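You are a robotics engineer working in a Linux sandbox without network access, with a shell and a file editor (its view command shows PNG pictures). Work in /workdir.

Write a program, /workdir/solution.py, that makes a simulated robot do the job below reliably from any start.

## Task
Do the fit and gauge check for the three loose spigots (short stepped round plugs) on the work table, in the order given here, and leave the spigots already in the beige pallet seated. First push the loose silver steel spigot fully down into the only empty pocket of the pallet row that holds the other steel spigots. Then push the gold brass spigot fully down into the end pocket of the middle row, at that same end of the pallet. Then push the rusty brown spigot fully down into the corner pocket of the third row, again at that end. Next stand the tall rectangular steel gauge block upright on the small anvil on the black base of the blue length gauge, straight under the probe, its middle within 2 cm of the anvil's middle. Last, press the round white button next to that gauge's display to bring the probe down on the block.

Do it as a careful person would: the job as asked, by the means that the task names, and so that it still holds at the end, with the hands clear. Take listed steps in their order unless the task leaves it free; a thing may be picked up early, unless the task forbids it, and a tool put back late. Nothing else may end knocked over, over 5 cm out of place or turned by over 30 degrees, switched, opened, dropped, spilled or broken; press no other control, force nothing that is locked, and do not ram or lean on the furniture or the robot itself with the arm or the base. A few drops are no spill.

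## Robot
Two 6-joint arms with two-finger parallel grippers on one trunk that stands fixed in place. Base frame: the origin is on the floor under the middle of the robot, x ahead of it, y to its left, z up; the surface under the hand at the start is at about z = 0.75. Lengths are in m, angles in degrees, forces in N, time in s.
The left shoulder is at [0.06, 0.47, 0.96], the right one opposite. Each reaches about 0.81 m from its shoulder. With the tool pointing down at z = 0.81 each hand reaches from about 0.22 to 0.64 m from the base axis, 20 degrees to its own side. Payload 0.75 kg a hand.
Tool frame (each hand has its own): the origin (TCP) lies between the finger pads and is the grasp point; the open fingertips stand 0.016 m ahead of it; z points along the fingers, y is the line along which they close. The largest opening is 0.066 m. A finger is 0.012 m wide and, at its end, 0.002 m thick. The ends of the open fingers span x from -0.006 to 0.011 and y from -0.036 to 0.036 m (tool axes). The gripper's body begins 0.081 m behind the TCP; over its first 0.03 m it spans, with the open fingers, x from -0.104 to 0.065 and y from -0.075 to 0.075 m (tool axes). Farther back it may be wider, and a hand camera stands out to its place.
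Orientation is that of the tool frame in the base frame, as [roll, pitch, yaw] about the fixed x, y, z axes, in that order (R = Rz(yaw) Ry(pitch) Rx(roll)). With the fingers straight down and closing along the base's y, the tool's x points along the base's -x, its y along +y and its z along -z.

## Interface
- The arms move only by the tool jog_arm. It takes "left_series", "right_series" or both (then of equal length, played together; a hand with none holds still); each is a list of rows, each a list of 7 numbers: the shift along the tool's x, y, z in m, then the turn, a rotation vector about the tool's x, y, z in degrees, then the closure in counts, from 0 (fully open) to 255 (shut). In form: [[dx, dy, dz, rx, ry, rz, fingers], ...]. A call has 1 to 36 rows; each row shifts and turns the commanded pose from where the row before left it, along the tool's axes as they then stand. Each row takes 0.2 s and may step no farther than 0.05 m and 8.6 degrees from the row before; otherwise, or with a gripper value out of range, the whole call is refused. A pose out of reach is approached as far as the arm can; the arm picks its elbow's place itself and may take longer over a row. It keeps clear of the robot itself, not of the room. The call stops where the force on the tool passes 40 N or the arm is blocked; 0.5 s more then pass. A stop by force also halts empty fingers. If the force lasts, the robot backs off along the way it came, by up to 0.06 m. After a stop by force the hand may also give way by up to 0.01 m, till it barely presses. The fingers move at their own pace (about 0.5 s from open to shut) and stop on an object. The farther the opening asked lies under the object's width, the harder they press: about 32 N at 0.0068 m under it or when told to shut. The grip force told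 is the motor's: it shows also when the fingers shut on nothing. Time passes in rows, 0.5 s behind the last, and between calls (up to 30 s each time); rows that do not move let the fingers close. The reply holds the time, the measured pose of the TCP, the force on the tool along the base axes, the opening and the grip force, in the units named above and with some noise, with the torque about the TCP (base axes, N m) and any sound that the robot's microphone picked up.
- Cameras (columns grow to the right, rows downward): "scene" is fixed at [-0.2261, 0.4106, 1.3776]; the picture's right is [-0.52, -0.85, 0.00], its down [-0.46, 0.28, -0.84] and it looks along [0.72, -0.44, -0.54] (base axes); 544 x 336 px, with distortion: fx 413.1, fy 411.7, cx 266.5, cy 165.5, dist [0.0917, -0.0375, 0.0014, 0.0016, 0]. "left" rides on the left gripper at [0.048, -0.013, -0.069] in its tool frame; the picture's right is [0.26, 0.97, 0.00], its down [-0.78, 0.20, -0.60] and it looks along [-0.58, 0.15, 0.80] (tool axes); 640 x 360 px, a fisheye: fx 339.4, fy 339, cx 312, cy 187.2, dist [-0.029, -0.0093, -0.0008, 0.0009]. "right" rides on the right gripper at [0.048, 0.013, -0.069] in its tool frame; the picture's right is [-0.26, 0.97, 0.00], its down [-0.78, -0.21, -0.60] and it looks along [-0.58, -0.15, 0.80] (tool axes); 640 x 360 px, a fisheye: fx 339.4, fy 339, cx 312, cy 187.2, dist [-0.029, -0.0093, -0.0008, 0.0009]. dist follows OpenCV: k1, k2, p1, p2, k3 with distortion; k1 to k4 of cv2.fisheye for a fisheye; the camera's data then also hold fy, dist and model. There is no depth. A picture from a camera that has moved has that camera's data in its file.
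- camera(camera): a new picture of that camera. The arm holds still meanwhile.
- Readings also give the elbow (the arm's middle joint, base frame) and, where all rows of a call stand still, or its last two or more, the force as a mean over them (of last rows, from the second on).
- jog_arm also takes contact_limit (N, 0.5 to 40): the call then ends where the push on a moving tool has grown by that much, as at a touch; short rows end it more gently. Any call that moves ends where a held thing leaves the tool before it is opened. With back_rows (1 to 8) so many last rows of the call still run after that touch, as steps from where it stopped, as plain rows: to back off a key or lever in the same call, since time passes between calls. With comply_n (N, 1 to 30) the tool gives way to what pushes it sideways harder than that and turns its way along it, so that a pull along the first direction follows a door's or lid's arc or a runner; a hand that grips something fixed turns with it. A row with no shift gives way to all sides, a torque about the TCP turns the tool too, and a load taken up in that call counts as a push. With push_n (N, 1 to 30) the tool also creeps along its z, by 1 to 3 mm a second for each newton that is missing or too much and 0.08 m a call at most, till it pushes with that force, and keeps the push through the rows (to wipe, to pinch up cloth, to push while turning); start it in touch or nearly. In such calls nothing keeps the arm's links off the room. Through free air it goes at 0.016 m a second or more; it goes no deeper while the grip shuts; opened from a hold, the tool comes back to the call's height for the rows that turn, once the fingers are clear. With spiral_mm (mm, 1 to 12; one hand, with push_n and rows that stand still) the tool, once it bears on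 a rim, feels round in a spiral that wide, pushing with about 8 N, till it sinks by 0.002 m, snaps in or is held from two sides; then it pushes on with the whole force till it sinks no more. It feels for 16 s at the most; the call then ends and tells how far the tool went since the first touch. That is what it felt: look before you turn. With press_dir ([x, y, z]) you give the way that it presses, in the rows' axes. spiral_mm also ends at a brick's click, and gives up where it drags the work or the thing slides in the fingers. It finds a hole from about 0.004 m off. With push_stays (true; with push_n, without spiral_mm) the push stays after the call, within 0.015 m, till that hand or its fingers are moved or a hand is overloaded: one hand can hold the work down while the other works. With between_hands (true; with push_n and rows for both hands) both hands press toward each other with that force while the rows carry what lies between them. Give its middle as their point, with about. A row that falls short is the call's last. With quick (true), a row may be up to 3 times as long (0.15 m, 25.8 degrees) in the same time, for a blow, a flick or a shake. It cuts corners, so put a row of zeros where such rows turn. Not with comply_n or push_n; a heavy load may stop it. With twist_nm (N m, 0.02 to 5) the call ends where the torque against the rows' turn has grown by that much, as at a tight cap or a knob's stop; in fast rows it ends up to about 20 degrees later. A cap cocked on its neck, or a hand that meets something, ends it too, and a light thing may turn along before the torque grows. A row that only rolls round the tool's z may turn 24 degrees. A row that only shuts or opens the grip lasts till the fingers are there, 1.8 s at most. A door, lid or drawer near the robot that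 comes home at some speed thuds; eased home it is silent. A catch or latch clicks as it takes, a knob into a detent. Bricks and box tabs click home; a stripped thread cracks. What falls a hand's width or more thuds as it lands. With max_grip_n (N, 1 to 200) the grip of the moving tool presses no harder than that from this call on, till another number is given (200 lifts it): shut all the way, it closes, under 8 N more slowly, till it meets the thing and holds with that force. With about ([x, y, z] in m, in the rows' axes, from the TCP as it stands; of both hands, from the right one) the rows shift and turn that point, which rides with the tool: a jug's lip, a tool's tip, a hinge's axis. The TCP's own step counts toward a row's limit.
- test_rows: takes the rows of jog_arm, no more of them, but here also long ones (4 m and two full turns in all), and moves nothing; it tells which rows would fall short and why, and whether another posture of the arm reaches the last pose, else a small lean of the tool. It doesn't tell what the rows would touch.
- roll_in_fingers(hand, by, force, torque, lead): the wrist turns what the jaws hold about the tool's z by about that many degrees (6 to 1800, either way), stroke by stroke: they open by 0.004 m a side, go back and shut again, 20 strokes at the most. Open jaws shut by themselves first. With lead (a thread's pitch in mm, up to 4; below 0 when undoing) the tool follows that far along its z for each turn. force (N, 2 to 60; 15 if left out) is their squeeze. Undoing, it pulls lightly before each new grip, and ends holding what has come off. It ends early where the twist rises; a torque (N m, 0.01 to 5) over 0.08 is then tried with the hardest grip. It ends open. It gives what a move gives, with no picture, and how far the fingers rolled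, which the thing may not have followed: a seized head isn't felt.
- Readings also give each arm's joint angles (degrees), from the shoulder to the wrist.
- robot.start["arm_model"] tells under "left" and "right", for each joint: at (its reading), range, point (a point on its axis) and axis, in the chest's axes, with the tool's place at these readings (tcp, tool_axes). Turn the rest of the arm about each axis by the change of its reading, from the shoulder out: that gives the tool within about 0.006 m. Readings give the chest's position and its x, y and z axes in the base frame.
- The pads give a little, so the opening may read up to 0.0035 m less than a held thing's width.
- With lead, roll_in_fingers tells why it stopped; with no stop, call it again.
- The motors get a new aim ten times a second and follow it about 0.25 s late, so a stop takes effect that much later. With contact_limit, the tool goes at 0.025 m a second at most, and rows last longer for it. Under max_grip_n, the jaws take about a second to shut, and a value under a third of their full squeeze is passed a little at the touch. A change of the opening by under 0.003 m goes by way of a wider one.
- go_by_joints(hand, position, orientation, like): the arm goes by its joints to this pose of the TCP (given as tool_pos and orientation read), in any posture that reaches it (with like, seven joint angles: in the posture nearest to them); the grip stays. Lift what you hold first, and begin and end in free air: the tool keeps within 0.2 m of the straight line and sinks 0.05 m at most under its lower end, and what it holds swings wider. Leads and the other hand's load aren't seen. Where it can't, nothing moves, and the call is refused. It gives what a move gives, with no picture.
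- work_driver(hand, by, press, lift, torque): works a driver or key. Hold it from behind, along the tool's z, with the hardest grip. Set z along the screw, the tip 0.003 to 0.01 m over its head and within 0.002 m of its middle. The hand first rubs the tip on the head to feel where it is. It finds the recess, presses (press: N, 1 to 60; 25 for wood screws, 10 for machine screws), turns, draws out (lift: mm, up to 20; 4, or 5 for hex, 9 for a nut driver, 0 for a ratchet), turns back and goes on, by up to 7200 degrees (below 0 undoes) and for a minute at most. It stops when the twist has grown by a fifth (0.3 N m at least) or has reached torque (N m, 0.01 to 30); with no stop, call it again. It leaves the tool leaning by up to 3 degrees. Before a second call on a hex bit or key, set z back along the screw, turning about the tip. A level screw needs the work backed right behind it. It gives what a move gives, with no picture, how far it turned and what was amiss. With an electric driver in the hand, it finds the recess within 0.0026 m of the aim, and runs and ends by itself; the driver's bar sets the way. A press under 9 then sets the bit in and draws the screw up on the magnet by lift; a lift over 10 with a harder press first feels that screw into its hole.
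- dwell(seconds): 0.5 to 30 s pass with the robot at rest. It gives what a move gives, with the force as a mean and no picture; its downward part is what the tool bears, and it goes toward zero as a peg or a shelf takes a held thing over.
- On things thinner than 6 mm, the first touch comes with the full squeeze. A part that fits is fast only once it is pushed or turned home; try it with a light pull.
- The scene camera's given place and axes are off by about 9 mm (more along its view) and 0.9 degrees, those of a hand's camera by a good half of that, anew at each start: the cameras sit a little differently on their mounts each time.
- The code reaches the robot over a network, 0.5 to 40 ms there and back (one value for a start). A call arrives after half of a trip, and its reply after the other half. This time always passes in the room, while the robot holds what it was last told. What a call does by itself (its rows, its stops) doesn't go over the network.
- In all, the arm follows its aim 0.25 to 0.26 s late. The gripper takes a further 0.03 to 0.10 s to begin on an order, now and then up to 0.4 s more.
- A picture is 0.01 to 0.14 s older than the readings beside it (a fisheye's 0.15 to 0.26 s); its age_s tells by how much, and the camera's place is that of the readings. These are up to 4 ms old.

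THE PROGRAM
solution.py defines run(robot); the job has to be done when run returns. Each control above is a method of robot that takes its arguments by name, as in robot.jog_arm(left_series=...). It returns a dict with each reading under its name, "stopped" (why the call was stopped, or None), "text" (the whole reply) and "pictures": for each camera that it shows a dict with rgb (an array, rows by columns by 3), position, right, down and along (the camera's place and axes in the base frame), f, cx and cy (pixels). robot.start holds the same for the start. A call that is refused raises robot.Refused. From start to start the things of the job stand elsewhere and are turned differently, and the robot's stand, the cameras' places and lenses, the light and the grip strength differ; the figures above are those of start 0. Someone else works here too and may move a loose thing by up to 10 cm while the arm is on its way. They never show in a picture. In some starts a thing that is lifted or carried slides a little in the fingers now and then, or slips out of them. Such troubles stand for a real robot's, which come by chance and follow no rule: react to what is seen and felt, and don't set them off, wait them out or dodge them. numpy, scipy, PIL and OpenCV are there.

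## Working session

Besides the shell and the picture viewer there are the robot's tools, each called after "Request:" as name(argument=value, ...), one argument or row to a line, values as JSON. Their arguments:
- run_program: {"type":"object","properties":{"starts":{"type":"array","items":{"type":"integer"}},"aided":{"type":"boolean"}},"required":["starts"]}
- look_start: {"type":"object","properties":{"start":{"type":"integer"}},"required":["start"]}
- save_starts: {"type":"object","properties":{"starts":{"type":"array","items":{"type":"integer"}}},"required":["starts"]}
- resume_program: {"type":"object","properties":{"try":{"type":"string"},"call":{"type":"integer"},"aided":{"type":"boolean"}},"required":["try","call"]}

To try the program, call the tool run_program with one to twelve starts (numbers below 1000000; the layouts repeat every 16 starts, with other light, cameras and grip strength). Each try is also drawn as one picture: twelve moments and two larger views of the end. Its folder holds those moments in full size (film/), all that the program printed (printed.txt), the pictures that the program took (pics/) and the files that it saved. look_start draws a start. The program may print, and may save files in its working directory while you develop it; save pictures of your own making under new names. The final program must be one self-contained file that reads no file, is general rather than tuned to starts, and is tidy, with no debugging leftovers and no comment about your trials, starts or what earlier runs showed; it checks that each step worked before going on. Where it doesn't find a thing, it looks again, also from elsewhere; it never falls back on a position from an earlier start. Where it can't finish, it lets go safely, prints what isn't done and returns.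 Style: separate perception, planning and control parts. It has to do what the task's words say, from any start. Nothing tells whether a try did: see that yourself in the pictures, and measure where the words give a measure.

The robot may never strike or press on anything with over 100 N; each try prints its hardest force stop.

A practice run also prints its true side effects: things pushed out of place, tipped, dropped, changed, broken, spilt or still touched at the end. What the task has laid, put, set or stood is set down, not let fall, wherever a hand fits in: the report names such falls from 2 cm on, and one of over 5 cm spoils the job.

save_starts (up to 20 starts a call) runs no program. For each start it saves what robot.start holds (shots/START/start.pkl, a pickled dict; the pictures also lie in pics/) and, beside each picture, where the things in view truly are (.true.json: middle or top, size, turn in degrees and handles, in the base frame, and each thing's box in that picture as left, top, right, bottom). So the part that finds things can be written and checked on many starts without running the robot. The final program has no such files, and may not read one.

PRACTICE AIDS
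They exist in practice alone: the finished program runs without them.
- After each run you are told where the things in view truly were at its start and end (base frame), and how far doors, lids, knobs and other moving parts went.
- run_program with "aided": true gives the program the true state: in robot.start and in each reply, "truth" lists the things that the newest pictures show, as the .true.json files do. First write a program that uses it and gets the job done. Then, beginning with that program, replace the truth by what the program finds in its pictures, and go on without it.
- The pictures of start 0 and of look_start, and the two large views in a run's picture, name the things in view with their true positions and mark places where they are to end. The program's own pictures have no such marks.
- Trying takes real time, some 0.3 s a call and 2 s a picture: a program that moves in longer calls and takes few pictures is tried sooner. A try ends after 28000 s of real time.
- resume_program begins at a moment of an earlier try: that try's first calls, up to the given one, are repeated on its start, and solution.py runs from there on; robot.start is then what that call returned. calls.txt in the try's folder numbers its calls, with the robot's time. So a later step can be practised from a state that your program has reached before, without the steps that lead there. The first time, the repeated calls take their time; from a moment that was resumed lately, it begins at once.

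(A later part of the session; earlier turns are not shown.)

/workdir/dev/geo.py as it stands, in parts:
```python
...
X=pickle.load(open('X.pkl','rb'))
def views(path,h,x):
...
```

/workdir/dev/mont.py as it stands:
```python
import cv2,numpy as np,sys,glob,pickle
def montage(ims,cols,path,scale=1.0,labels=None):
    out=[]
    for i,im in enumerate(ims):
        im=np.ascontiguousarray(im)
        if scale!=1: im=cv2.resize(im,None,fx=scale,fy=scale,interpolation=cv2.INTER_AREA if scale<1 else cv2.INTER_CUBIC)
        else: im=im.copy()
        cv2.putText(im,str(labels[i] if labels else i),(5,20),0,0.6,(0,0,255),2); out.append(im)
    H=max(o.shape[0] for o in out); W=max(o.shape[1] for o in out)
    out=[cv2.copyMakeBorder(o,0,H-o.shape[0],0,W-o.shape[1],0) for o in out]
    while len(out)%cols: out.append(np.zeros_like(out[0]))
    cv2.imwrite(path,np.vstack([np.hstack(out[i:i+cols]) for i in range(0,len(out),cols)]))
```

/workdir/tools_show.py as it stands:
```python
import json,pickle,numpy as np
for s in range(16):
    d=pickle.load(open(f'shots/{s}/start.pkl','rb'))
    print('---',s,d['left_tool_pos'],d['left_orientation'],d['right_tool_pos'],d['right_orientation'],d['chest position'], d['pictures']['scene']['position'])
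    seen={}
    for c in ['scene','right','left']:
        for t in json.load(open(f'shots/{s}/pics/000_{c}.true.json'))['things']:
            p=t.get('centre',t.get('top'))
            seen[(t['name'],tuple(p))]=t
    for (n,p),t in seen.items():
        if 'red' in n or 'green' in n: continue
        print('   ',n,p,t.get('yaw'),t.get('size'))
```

View /workdir/start0/pics/000_scene.png

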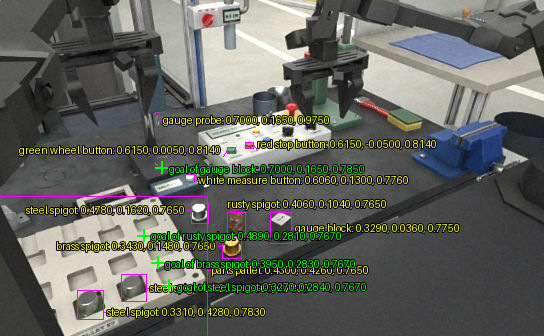

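```bash
cd /workdir && python3 tools_show.py | head -150; cat shots/0/pics/*scene*.true.json | head -c 3000; cat dev/e3.py; ls runs/006_start10 runs/006_start10/pics | head -40
```

```text
--- 0 [0.3521, 0.3143, 1.1141] [179.9, -0.4, -180.0] [0.2893, -0.0185, 1.0447] [-179.3, -0.3, -179.9] [0.0001, -0.0, 0.9601] [-0.2261  0.4106  1.3776]
    steel spigot (0.478, 0.162, 0.765) 145.0 [0.04, 0.04, 0.03]
    fifth front pallet pocket (0.327, 0.284, 0.767) -91.0 [0.046, 0.046]
    brass spigot (0.343, 0.148, 0.765) -75.0 [0.04, 0.04, 0.03]
    fifth middle pallet pocket (0.395, 0.283, 0.767) -91.0 [0.046, 0.046]
    rusty spigot (0.406, 0.104, 0.765) -72.0 [0.04, 0.04, 0.03]
    fifth back pallet pocket (0.489, 0.281, 0.767) -91.0 [0.046, 0.046]
    gauge block (0.329, 0.036, 0.775) -71.0 [0.035, 0.03, 0.05]
    gauge anvil (0.7, 0.165, 0.785) -90.0 [0.032, 0.032]
    white measure button (0.606, 0.13, 0.776) None None
    steel spigot (0.326, 0.356, 0.783) -89.0 [0.04, 0.04, 0.03]
    steel spigot (0.331, 0.428, 0.783) -91.0 [0.04, 0.04, 0.03]
    parts pallet (0.43, 0.426, 0.765) -91.0 [0.39, 0.29, 0.03]
    steel spigot (0.333, 0.499, 0.783) -91.0 [0.04, 0.04, 0.03]
    gauge probe (0.7, 0.165, 0.975) None None
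--- 1 [0.3535, 0.0207, 1.003] [179.2, -0.5, -180.0] [0.352, -0.3029, 1.0845] [-179.7, -0.5, -179.9] [-0.0002, 0.0001, 0.96] [1.1469 0.2062 1.7471]
    steel spigot (0.41, -0.165, 0.765) 154.0 [0.04, 0.04, 0.03]
    fifth front pallet pocket (0.285, -0.005, 0.767) -90.0 [0.046, 0.046]
    brass spigot (0.27, -0.147, 0.765) -161.0 [0.04, 0.04, 0.03]
    fifth middle pallet pocket (0.353, -0.005, 0.767) -90.0 [0.046, 0.046]
    rusty spigot (0.342, -0.22, 0.765) -98.0 [0.04, 0.04, 0.03]
    fifth back pallet pocket (0.447, -0.005, 0.767) -90.0 [0.046, 0.046]
    gauge block (0.482, -0.256, 0.775) -163.0 [0.035, 0.03, 0.05]
    gauge anvil (0.65, -0.285, 0.785) -90.0 [0.032, 0.032]
    white measure button (0.556, -0.32, 0.776) None None
    steel spigot (0.285, 0.067, 0.783) -90.0 [0.04, 0.04, 0.03]
    steel spigot (0.285, 0.139, 0.783) -90.0 [0.04, 0.04, 0.03]
    parts pallet (0.385, 0.139, 0.765) -90.0 [0.39, 0.29, 0.03]
    steel spigot (0.285, 0.211, 0.783) -90.0 [0.04, 0.04, 0.03]
    gauge probe (0.65, -0.285, 0.975) None None
    steel spigot (0.285, 0.283, 0.783) -90.0 [0.04, 0.04, 0.03]
--- 2 [0.288, 0.0359, 1.0444] [179.2, -0.4, 180.0] [0.3445, -0.3375, 1.1226] [-179.8, -0.4, -179.9] [0.0001, -0.0001, 0.96] [ 0.6419 -0.7825  1.4146]
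    steel spigot (0.394, -0.167, 0.765) -29.0 [0.04, 0.04, 0.03]
    fifth front pallet pocket (0.335, 0.011, 0.767) -90.0 [0.046, 0.046]
    brass spigot (0.301, -0.179, 0.765) -46.0 [0.04, 0.04, 0.03]
    fifth middle pallet pocket (0.403, 0.011, 0.767) -90.0 [0.046, 0.046]
    rusty spigot (0.31, -0.273, 0.765) 32.0 [0.04, 0.04, 0.03]
    fifth back pallet pocket (0.497, 0.011, 0.767) -90.0 [0.046, 0.046]
    gauge block (0.481, -0.164, 0.775) -112.0 [0.035, 0.03, 0.05]
    gauge anvil (0.7, -0.235, 0.785) -90.0 [0.032, 0.032]
    white measure button (0.606, -0.27, 0.776) None None
    steel spigot (0.335, 0.083, 0.783) -90.0 [0.04, 0.04, 0.03]
    steel spigot (0.335, 0.155, 0.783) -90.0 [0.04, 0.04, 0.03]
    steel spigot (0.335, 0.227, 0.783) -90.0 [0.04, 0.04, 0.03]
    parts pallet (0.435, 0.155, 0.765) -90.0 [0.39, 0.29, 0.03]
    steel spigot (0.335, 0.299, 0.783) -90.0 [0.04, 0.04, 0.03]
    gauge probe (0.7, -0.235, 0.975) None None
--- 3 [0.3964, 0.4705, 1.0435] [180.0, -0.5, -179.9] [0.3054, -0.4415, 1.0487] [-179.8, -0.4, -180.0] [0.0001, -0.0, 0.96] [1.0936 0.2694 1.4314]
    steel spigot (0.358, -0.215, 0.765) 106.0 [0.04, 0.04, 0.03]
    fifth front pallet pocket (0.285, -0.116, 0.767) -90.0 [0.046, 0.046]
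    brass spigot (0.253, -0.295, 0.765) 121.0 [0.04, 0.04, 0.03]
    fifth middle pallet pocket (0.353, -0.116, 0.767) -90.0 [0.046, 0.046]
    rusty spigot (0.329, -0.354, 0.765) 152.0 [0.04, 0.04, 0.03]
    fifth back pallet pocket (0.447, -0.116, 0.767) -90.0 [0.046, 0.046]
    gauge block (0.389, -0.336, 0.775) -1.0 [0.035, 0.03, 0.05]
    gauge anvil (0.65, -0.285, 0.785) -90.0 [0.032, 0.032]
    white measure button (0.556, -0.32, 0.776) None None
    blue cycle button (0.565, -0.555, 0.814) None None
    gauge probe (0.65, -0.285, 0.975) None None
    hatch switch (0.565, -0.625, 0.822) None None
    yellow reset button (0.624, -0.555, 0.814) None None
    steel spigot (0.285, 0.172, 0.783) -90.0 [0.04, 0.04, 0.03]
--- 4 [0.2879, -0.0346, 0.9791] [177.1, -1.3, 180.0] [0.3364, -0.3569, 1.0815] [-179.8, -0.4, 180.0] [-0.0, -0.0001, 0.9599] [0.6692 0.4037 1.4265]
    steel spigot (0.351, -0.204, 0.765) 165.0 [0.04, 0.04, 0.03]
    fifth front pallet pocket (0.285, -0.024, 0.767) -90.0 [0.046, 0.046]
    brass spigot (0.295, -0.119, 0.765) 26.0 [0.04, 0.04, 0.03]
    fifth middle pallet pocket (0.353, -0.024, 0.767) -90.0 [0.046, 0.046]
    rusty spigot (0.277, -0.245, 0.765) -119.0 [0.04, 0.04, 0.03]
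    fifth back pallet pocket (0.447, -0.024, 0.767) -90.0 [0.046, 0.046]
    gauge block (0.306, -0.325, 0.775) -152.0 [0.035, 0.03, 0.05]
    gauge anvil (0.65, -0.285, 0.785) -90.0 [0.032, 0.032]
    white measure button (0.556, -0.32, 0.776) None None
    steel spigot (0.285, 0.048, 0.783) -90.0 [0.04, 0.04, 0.03]
    steel spigot (0.285, 0.12, 0.783) -90.0 [0.04, 0.04, 0.03]
    parts pallet (0.385, 0.12, 0.765) -90.0 [0.39, 0.29, 0.03]
    steel spigot (0.285, 0.192, 0.783) -90.0 [0.04, 0.04, 0.03]
    gauge probe (0.65, -0.285, 0.975) None None
    steel spigot (0.285, 0.264, 0.783) -90.0 [0.04, 0.04, 0.03]
--- 5 [0.3963, 0.4699, 1.0367] [-180.0, -0.5, -179.9] [0.3784, -0.4061, 1.0744] [-179.9, -0.5, -179.9] [-0.0, 0.0002, 0.9598] [0.7724 0.5653 1.5965]
    steel spigot (0.442, -0.316, 0.765) 64.0 [0.04, 0.04, 0.03]
    fifth front pallet pocket (0.277, -0.166, 0.767) -91.0 [0.046, 0.046]
    brass spigot (0.321, -0.319, 0.765) 70.0 [0.04, 0.04, 0.03]
    fifth middle pallet pocket (0.345, -0.167, 0.767) -91.0 [0.046, 0.046]
    rusty spigot (0.29, -0.434, 0.765) -176.0 [0.04, 0.04, 0.03]
    fifth back pallet pocket (0.439, -0.169, 0.767) -91.0 [0.046, 0.046]
    gauge block (0.47, -0.392, 0.775) 153.0 [0.035, 0.03, 0.05]
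    gauge anvil (0.65, -0.285, 0.785) -90.0 [0.032, 0.032]
    white measure button (0.556, -0.32, 0.776) None None
    gauge probe (0.65, -0.285, 0.975) None None
    blue cycle button (0.565, -0.555, 0.814) None None
    hatch switch (0.565, -0.625, 0.822) None None
    yellow reset button (0.624, -0.555, 0.814) None None
    first table drawer (0.37, 0.516, 0.63) None None
--- 6 [0.2852, 0.0556, 1.0434] [179.3, -0.3, 179.9] [0.3514, -0.2269, 1.0478] [-179.5, -0.4, -179.8] [-0.0, 0.0001, 0.96] [0.7002 0.5224 1.4099]
    steel spigot (0.477, -0.063, 0.765) -87.0 [0.04, 0.04, 0.03]
    fifth front pallet pocket (0.335, 0.071, 0.767) -90.0 [0.046, 0.046]
    brass spigot (0.387, -0.093, 0.765) 9.0 [0.04, 0.04, 0.03]
    fifth middle pallet pocket (0.403, 0.071, 0.767) -90.0 [0.046, 0.046]
    rusty spigot (0.318, -0.126, 0.765) -173.0 [0.04, 0.04, 0.03]
    fifth back pallet pocket (0.497, 0.071, 0.767) -90.0 [0.046, 0.046]
    gauge block (0.445, -0.249, 0.775) -116.0 [0.035, 0.03, 0.05]
    gauge anvil (0.7, -0.185, 0.785) -90.0 [0.032, 0.032]
    white measure button (0.606, -0.22, 0.776) None None
    steel spigot (0.335, 0.143, 0.783) -90.0 [0.04, 0.04, 0.03]
    steel spigot (0.335, 0.215, 0.783) -90.0 [0.04, 0.04, 0.03]
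    steel spigot (0.335, 0.287, 0.783) -90.0 [0.04, 0.04, 0.03]
    parts pallet (0.435, 0.215, 0.765) -90.0 [0.39, 0.29, 0.03]
    gauge probe (0.7, -0.185, 0.975) None None
--- 7 [0.2898, -0.0004, 1.0035] [179.3, -0.4, 179.8] [0.3571, -0.4165, 1.0621] [-179.9, -0.5, -179.9] [0.0001, -0.0001, 0.96] [0.7426 0.2788 1.4806]
    steel spigot (0.383, -0.138, 0.765) 65.0 [0.04, 0.04, 0.03]
    fifth front pallet pocket (0.285, -0.011, 0.767) -90.0 [0.046, 0.046]
    brass spigot (0.306, -0.112, 0.765) -91.0 [0.04, 0.04, 0.03]
    fifth middle pallet pocket (0.353, -0.011, 0.767) -90.0 [0.046, 0.046]
    rusty spigot (0.257, -0.185, 0.765) 60.0 [0.04, 0.04, 0.03]
    fifth back pallet pocket (0.447, -0.011, 0.767) -90.0 [0.046, 0.046]
    gauge block (0.296, -0.319, 0.775) -128.0 [0.035, 0.03, 0.05]
    gauge anvil (0.65, -0.285, 0.785) -90.0 [0.032, 0.032]
    white measure button (0.556, -0.32, 0.776) None None
    steel spigot (0.285, 0.061, 0.783) -90.0 [0.04, 0.04, 0.03]
    steel spigot (0.285, 0.133, 0.783) -90.0 [0.04, 0.04, 0.03]
    parts pallet (0.385, 0.133, 0.765) -90.0 [0.39, 0.29, 0.03]
    steel spigot (0.285, 0.205, 0.783) -90.0 [0.04, 0.04, 0.03]
    gauge probe (0.65, -0.285, 0.975) None None
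--- 8 [0.3468, 0.0698, 1.0034] [179.4, -0.6, 179.9] [0.3316, -0.2544, 1.0552] [-179.8, -0.5, 179.9] [0.0, -0.0001, 0.9601] [0.9682 0.1419 1.4756]
    steel spigot (0.418, -0.129, 0.765) -130.0 [0.04, 0.04, 0.03]
    fifth front pallet pocket (0.332, -0.01, 0.767) -90.0 [0.046, 0.046]
    brass spigot (0.333, -0.099, 0.765) -83.0 [0.04, 0.04, 0.03]
    fifth middle pallet pocket (0.4, -0.011, 0.767) -90.0 [0.046, 0.046]
    rusty spigot (0.328, -0.206, 0.765) 161.0 [0.04, 0.04, 0.03]
    fifth back pallet pocket (0.494, -0.012, 0.767) -90.0 [0.046, 0.046]
    gauge block (0.449, -0.206, 0.775) -37.0 [0.035, 0.03, 0.05]
    gauge anvil (0.7, -0.135, 0.785) -90.0 [0.032, 0.032]
    white measure button (0.606, -0.17, 0.776) None None
    steel spigot (0.333, 0.061, 0.783) -90.0 [0.04, 0.04, 0.03]
    steel spigot (0.334, 0.133, 0.783) -90.0 [0.04, 0.04, 0.03]
    steel spigot (0.334, 0.205, 0.783) -90.0 [0.04, 0.04, 0.03]
    parts pallet (0.433, 0.133, 0.765) -90.0 [0.39, 0.29, 0.03]
    steel spigot (0.335, 0.276, 0.783) -90.0 [0.04, 0.04, 0.03]
--- 9 [0.3646, 0.395, 1.1043] [179.9, -0.4, 180.0] [0.2892, 0.0069, 1.0032] [-179.2, -0.4, -179.9] [0.0002, 0.0001, 0.96] [0.8617 0.7477 1.9031]
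    steel spigot (0.44, 0.299, 0.765) 3.0 [0.04, 0.04, 0.03]
    fifth front pallet pocket (0.335, 0.43, 0.767) -90.0 [0.046, 0.046]
    brass spigot (0.369, 0.271, 0.765) 146.0 [0.04, 0.04, 0.03]
    fifth middle pallet pocket (0.403, 0.43, 0.767) -90.0 [0.046, 0.046]
    rusty spigot (0.336, 0.131, 0.765) -90.0 [0.04, 0.04, 0.03]
    fifth back pallet pocket (0.497, 0.43, 0.767) -90.0 [0.046, 0.046]
    gauge block (0.517, 0.143, 0.775) -20.0 [0.035, 0.03, 0.05]
    gauge anvil (0.7, 0.265, 0.785) -90.0 [0.032, 0.032]
    white measure button (0.606, 0.23, 0.776) None None
    steel spigot (0.335, 0.502, 0.783) -90.0 [0.04, 0.04, 0.03]
    steel spigot (0.335, 0.574, 0.783) -90.0 [0.04, 0.04, 0.03]
{"time_s": 0.0, "things": [{"name": "steel spigot", "centre": [0.478, 0.162, 0.765], "size": [0.04, 0.04, 0.03], "yaw": 145.0, "tilt": 0, "foot_top_z": [0.75, 0.78], "box": [191, 203, 208, 223]}, {"name": "fifth front pallet pocket", "top": [0.327, 0.284, 0.767], "size": [0.046, 0.046], "yaw": -91.0}, {"name": "brass spigot", "centre": [0.343, 0.148, 0.765], "size": [0.04, 0.04, 0.03], "yaw": -75.0, "tilt": 0, "foot_top_z": [0.75, 0.78], "box": [222, 236, 241, 258]}, {"name": "fifth middle pallet pocket", "top": [0.395, 0.283, 0.767], "size": [0.046, 0.046], "yaw": -91.0}, {"name": "rusty spigot", "centre": [0.406, 0.104, 0.765], "size": [0.04, 0.04, 0.03], "yaw": -72.0, "tilt": 0, "foot_top_z": [0.75, 0.78], "box": [227, 212, 245, 233]}, {"name": "fifth back pallet pocket", "top": [0.489, 0.281, 0.767], "size": [0.046, 0.046], "yaw": -91.0}, {"name": "gauge block", "centre": [0.329, 0.036, 0.775], "size": [0.035, 0.03, 0.05], "yaw": -71.0, "tilt": 0, "foot_top_z": [0.75, 0.8], "box": [270, 212, 291, 243]}, {"name": "gauge anvil", "top": [0.7, 0.165, 0.785], "size": [0.032,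 0.032], "yaw": -90.0}, {"name": "white measure button", "centre": [0.606, 0.13, 0.776], "handles": [[0.606, 0.13, 0.781]], "moves": "slides", "axis": [0.0, 0.0, -1.0], "now": -0.0, "shut_open": [0.0, 0.004], "box": [185, 174, 194, 181]}, {"name": "steel spigot", "centre": [0.326, 0.356, 0.783], "size": [0.04, 0.04, 0.03], "yaw": -89.0, "tilt": 0, "foot_top_z": [0.768, 0.798], "box": [121, 274, 146, 301]}, {"name": "steel spigot", "centre": [0.331, 0.428, 0.783], "size": [0.04, 0.04, 0.03], "yaw": -91.0, "tilt": 0, "foot_top_z": [0.768, 0.798], "box": [77, 290, 103, 319]}, {"name": "parts pallet", "centre": [0.43, 0.426, 0.765], "size": [0.39, 0.29, 0.03], "yaw": -91.0, "tilt": 0, "foot_top_z": [0.75, 0.78], "box": [-23, 196, 207, 342]}, {"name": "steel spigot", "centre": [0.333, 0.499, 0.783], "size": [0.04, 0.04, 0.03], "yaw": -91.0, "tilt": 0, "foot_top_z": [0.768, 0.798]}, {"name": "red stop button", "centre": [0.615, -0.05, 0.814], "handles": [[0.615, -0.05, 0.819]], "moves": "slides", "axis": [0.0, 0.0, -1.0], "now": -0.0, "shut_open": [0.0, 0.004], "box": [245, 142, 253, 148]}, {"name": "green wheel button", "centre": [0.615, 0.005, 0.814], "handles": [[0.615, 0.005, 0.819]], "moves": "slides", "axis": [0.0, 0.0, -1.0], "now": -0.0, "shut_open": [0.0, 0.004], "box": [227, 147, 235, 153]}, {"name": "gauge probe", "centre": [0.7, 0.165, 0.975], "moves": "slides", "axis": [0.0, 0.0, -1.0], "now": 0.0, "shut_open": [0.0, 0.11], "box": [155, 112, 159, 125]}]}def run(robot):
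    x=Ex(robot); T={}
    for t in robot.start['truth']: T.setdefault(t['name'],t)
    pf=np.array(T['fifth front pallet pocket']['top']); pb=np.array(T['fifth back pallet pocket']['top']); an=np.array(T['gauge anvil']['top'])
    u=(pb-pf)/np.linalg.norm(pb-pf); v=np.cross([0,0,1],u); Z=np.array([0,0,1.]); yaw=np.arctan2(u[1],u[0])/D
    h='left' if an[1]>0 else 'right'; o='right' if h=='left' else 'left'; sg=1 if h=='left' else -1
    jmove(x,o,ik(o,np.array([.33,-sg*.5,1.05]),toolR(0,0)))
    r=robot.go_by_joints(hand=h,position=[float(k) for k in x.cmd[h][0]],orientation=[180,0,180]); print('gbj',r['clock'],r[h+'_tool_pos'],r[h+'_orientation'],x.cmd[h][0],r['text'][-300:]); x.r=r
    def go(p,daz,tilt,roll=0,cams=()):
        a=ik(h,p,toolR(radial(h,p)+daz,tilt,roll))
        if a is None or (a<LIM[:,0]+.03).any() or (a>LIM[:,1]-.03).any() or abs(a[4])<10*D: print('skip',p,daz,tilt,roll,None if a is None else np.round(a/D)); return
        jmove(x,h,a); x.pic(h)
        for c in cams: x.pic(c)
    P=pf+.05*u
    go(P-.05*v+.22*Z,0,10); go(P-.03*v+.15*Z,0,15,40); go(P-.03*v+.15*Z,0,15,-50); go(P-.03*v+.15*Z,0,15,-100);go(P+.05*v+.14*Z,0,20,-150); go(P+.05*v+.14*Z,-15,35,-180,['scene']); go(P+.05*v+.14*Z,-30,35,-180); go(P+.05*v+.14*Z,15,35,180); go(P+.05*v+.14*Z,0,20,90); go(P+.08*Z,0,25,0); go(P-.05*v+.12*Z,20,25,0); go(P-.05*v+.12*Z,-20,25,0)
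    def goa(p,az,tilt,roll=0,cams=()): go(p,yaw+az-radial(h,p),tilt,roll,cams)
    goa(an-.24*u+.2*Z,0,10); goa(an-.2*u+.15*Z,0,30,0,['scene']); goa(an-.2*u+.12*v+.2*Z,-30,45); goa(an-.2*u+.24*Z,0,55); goa(an-.2*u-.1*v+.2*Z,30,45); goa(an-.22*u+.2*Z,0,10)
    p=an-.24*u+.2*Z; go(p,0,10,90); 
    for d,z in [(.2,.16),(.16,.1),(.12,.06),(.08,.05),(.05,.05),(.2,.16)]:
        go(an-d*u+z*Z,20,38,180,['scene'] if d<.06 else [])
    for g in [60,120,140,160,255,0]:
        x.setgrip(h,g); x.pic(h); print(g,x.r[h+'_finger_gap'],x.r[h+'_gripper_force'])
    x.save()
runs/006_start10:
calls.txt
film
film.png
log.pkl
pics
printed.txt
solution.py

runs/006_start10/pics:
000_left.json
000_left.png
000_right.json
000_right.png
000_scene.json
000_scene.png
005_right.json
005_right.png
007_right.json
007_right.png
010_right.json
010_right.png
012_right.json
012_right.png
014_right.json
014_right.png
017_right.json
017_right.png
018_scene.json
018_scene.png
020_right.json
020_right.png
024_right.json
024_right.png
026_right.json
026_right.png
029_right.json
029_right.png
031_right.json
031_right.pngException ignored on flushing sys.stdout:
BrokenPipeError: [Errno 32] Broken pipe
```

```bash
cd /workdir/dev && cat > q.py <<'E'
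from mont import *
L=pickle.load(open('../runs/004_start0/log.pkl','rb')); P=[l for l in L if 'pic' in l]
print(len(P))
ids=list(range(20,len(P)))[:12]
montage([P[i]['pic']['rgb'][:,:,::-1] for i in ids],3,'../v/a.png',labels=ids)
ims=[]
for s in range(16):
    st=pickle.load(open(f'../shots/{s}/start.pkl','rb')); ims.append(st['pictures']['scene']['rgb'][:,:,::-1])
montage(ims,4,'../v/b.png',0.9)
E
python3 q.py
```

```text
28
```

View /workdir/v/a.png

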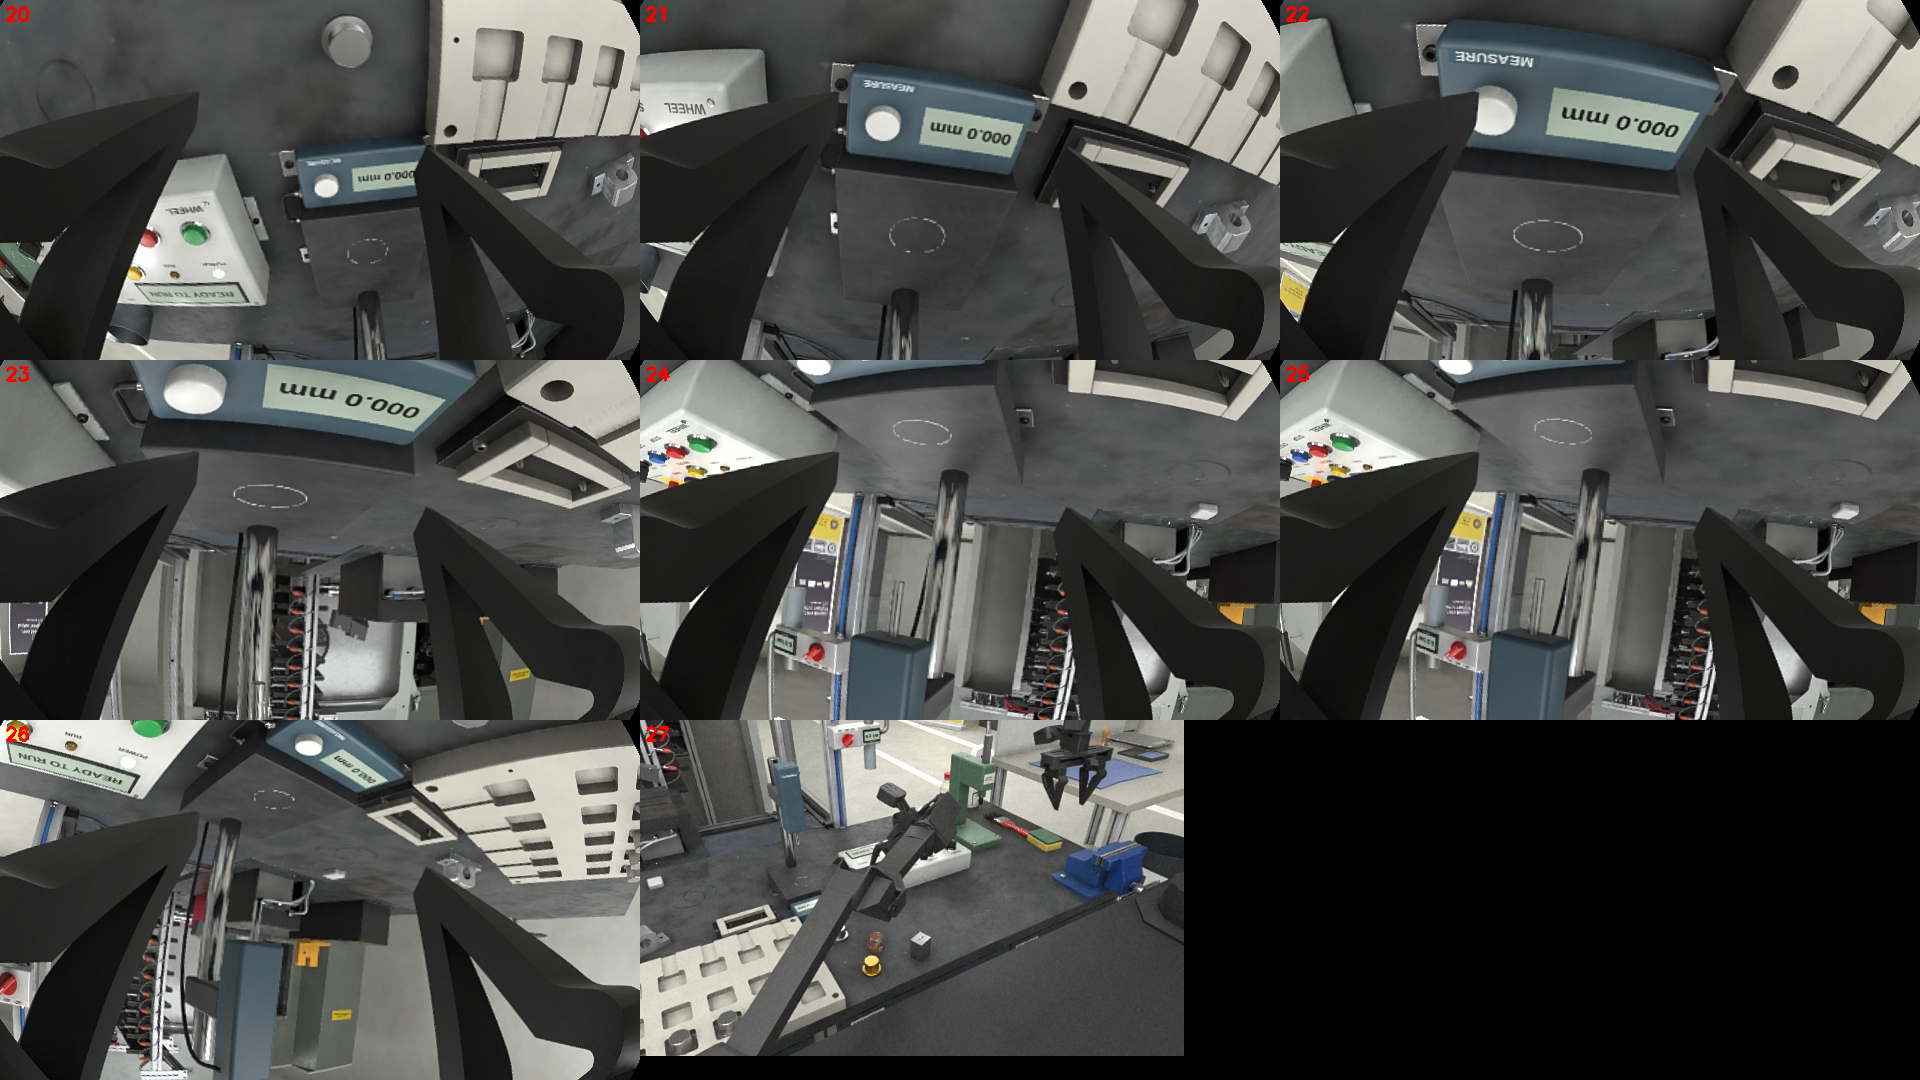

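View /workdir/v/b.png

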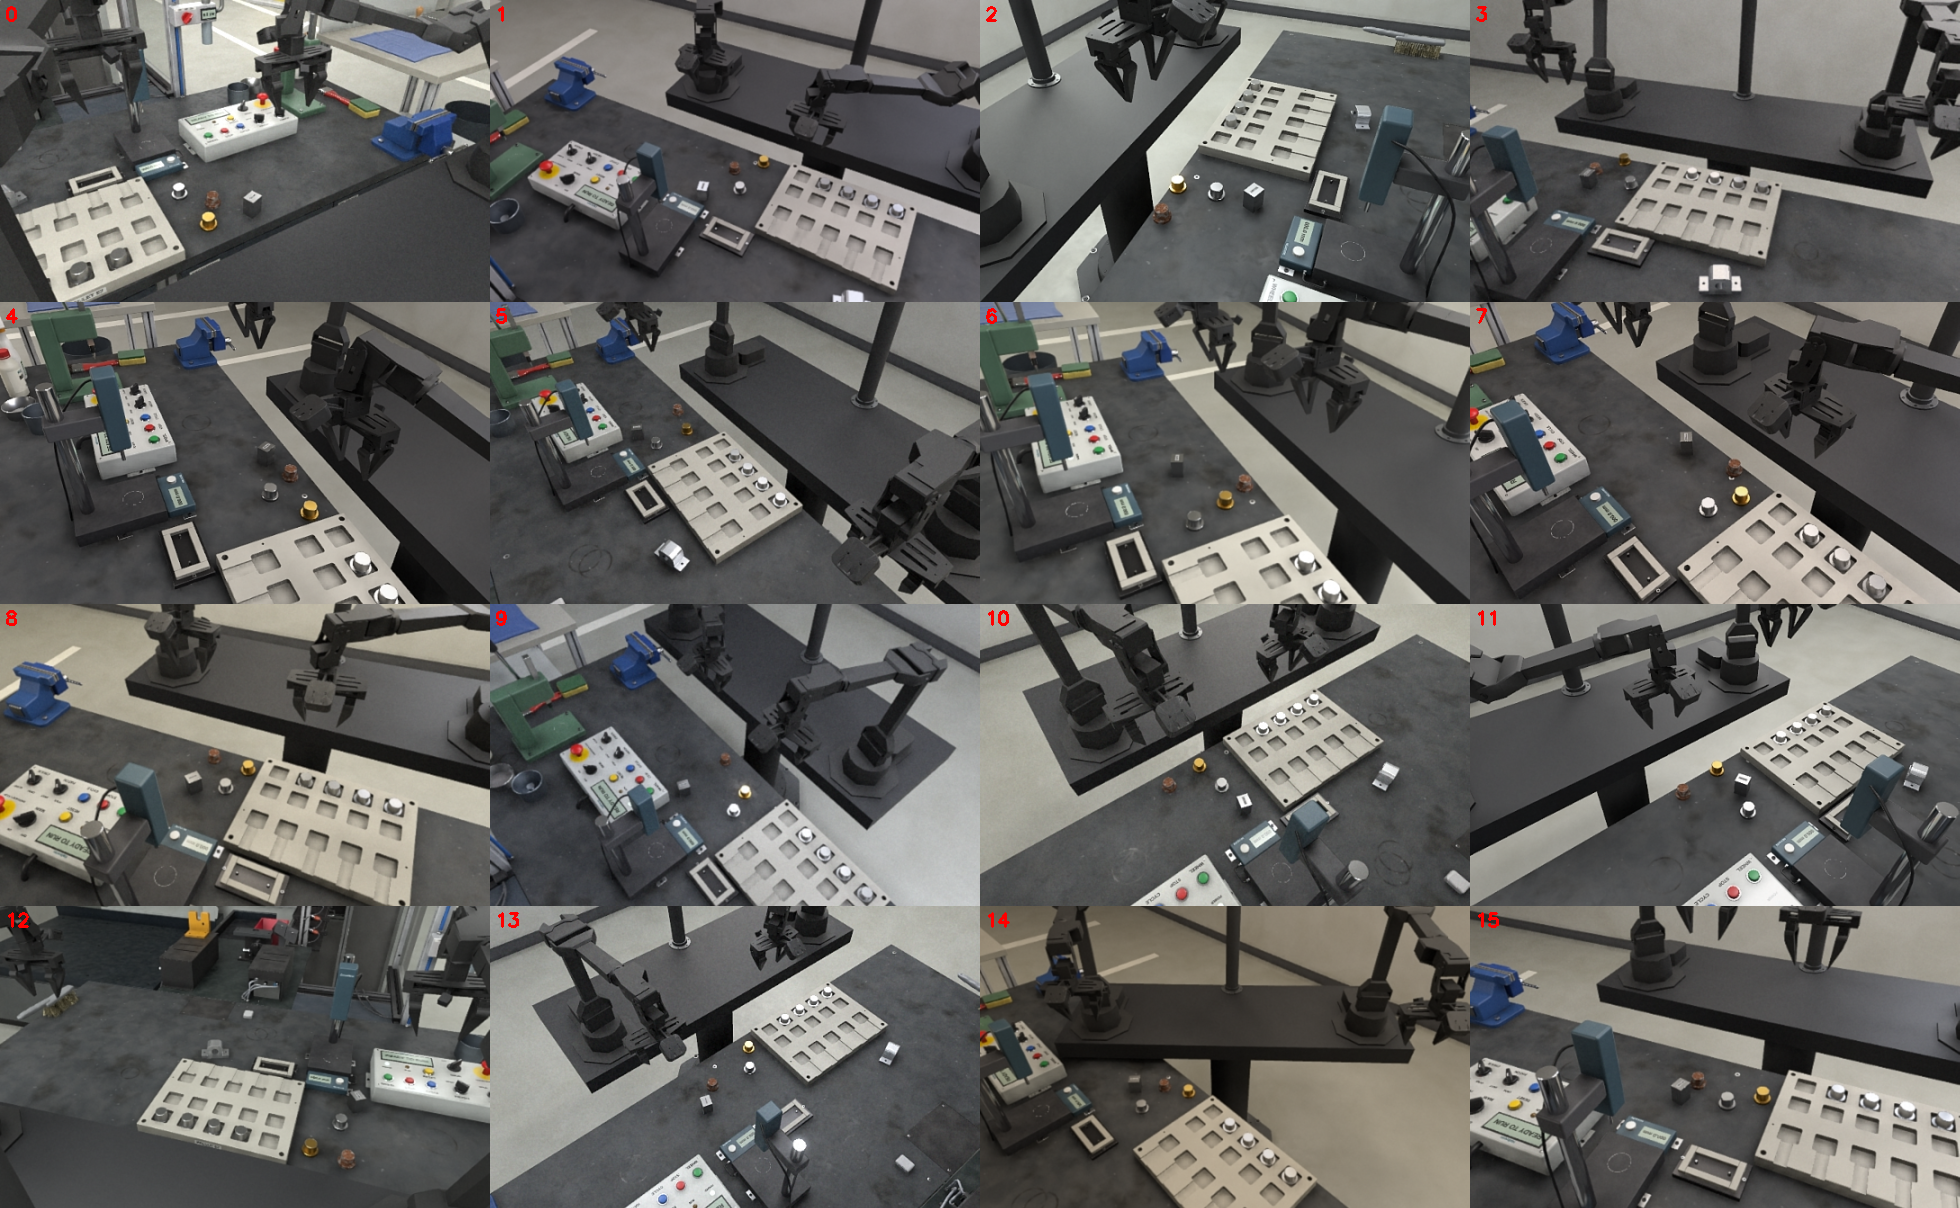

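```bash
cd /workdir/dev && cat > q.py <<'E'
from geo import *
for k in X: print(k, np.round(X[k][:6]/D,2), np.round(X[k][6:9]*1e3,1), np.round(X[k][9:12]/D,2), np.round(X[k][12:16]*1e3,1))
ims=[]
for path,h in [('../runs/006_start10/log.pkl','right'),('../runs/006_start11/log.pkl','left')]:
    V=views(path,h,X[path]); 
    A=np.stack([v.rgb for v in V if v.r[h+'_finger_gap']>.064]).astype(float)
    m=np.percentile(A,75,axis=0); ims.append(np.clip((m[:,:,::-1]/255.)**.5*255,0,255).astype(np.uint8))
    print(len(A),[round(v.r[h+'_finger_gap'],4) for v in V])
montage(ims,1,'../v/a.png',2.5)
E
python3 q.py
```

```text
../runs/006_start10/log.pkl [ 0.13  0.13 -0.24  1.04 -1.35 -0.84] [ -0.4   2.3 -10.1] [-0.32 -0.04 -1.4 ] [8.8 2.4 3.5 0. ]
../runs/006_start11/log.pkl [ 0.01 -0.01  0.01  0.04  0.07 -0.56] [ 6.1 -3.9 -7.6] [ 0.54 -0.17  0.06] [ 0.3  0.9 -0.   0.3]
../runs/004_start0/log.pkl [ 0.98 -0.23  0.02 -2.22  0.65  2.12] [-2.1  1.8  2.2] [-0.16 -0.14  1.15] [-1.5 -0.6  0.1  1. ]
26 [0.066, 0.066, 0.066, 0.066, 0.066, 0.066, 0.066, 0.066, 0.066, 0.066, 0.066, 0.066, 0.066, 0.066, 0.066, 0.066, 0.066, 0.066, 0.066, 0.066, 0.066, 0.066, 0.066, 0.066, 0.066, 0.0501, 0.0351, 0.03, 0.0249, 0.0, 0.0657]
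26 [0.066, 0.066, 0.066, 0.066, 0.066, 0.066, 0.066, 0.066, 0.066, 0.066, 0.066, 0.066, 0.066, 0.066, 0.066, 0.066, 0.066, 0.066, 0.066, 0.066, 0.066, 0.066, 0.066, 0.066, 0.066, 0.0499, 0.035, 0.0299, 0.0251, 0.0, 0.0658]
```

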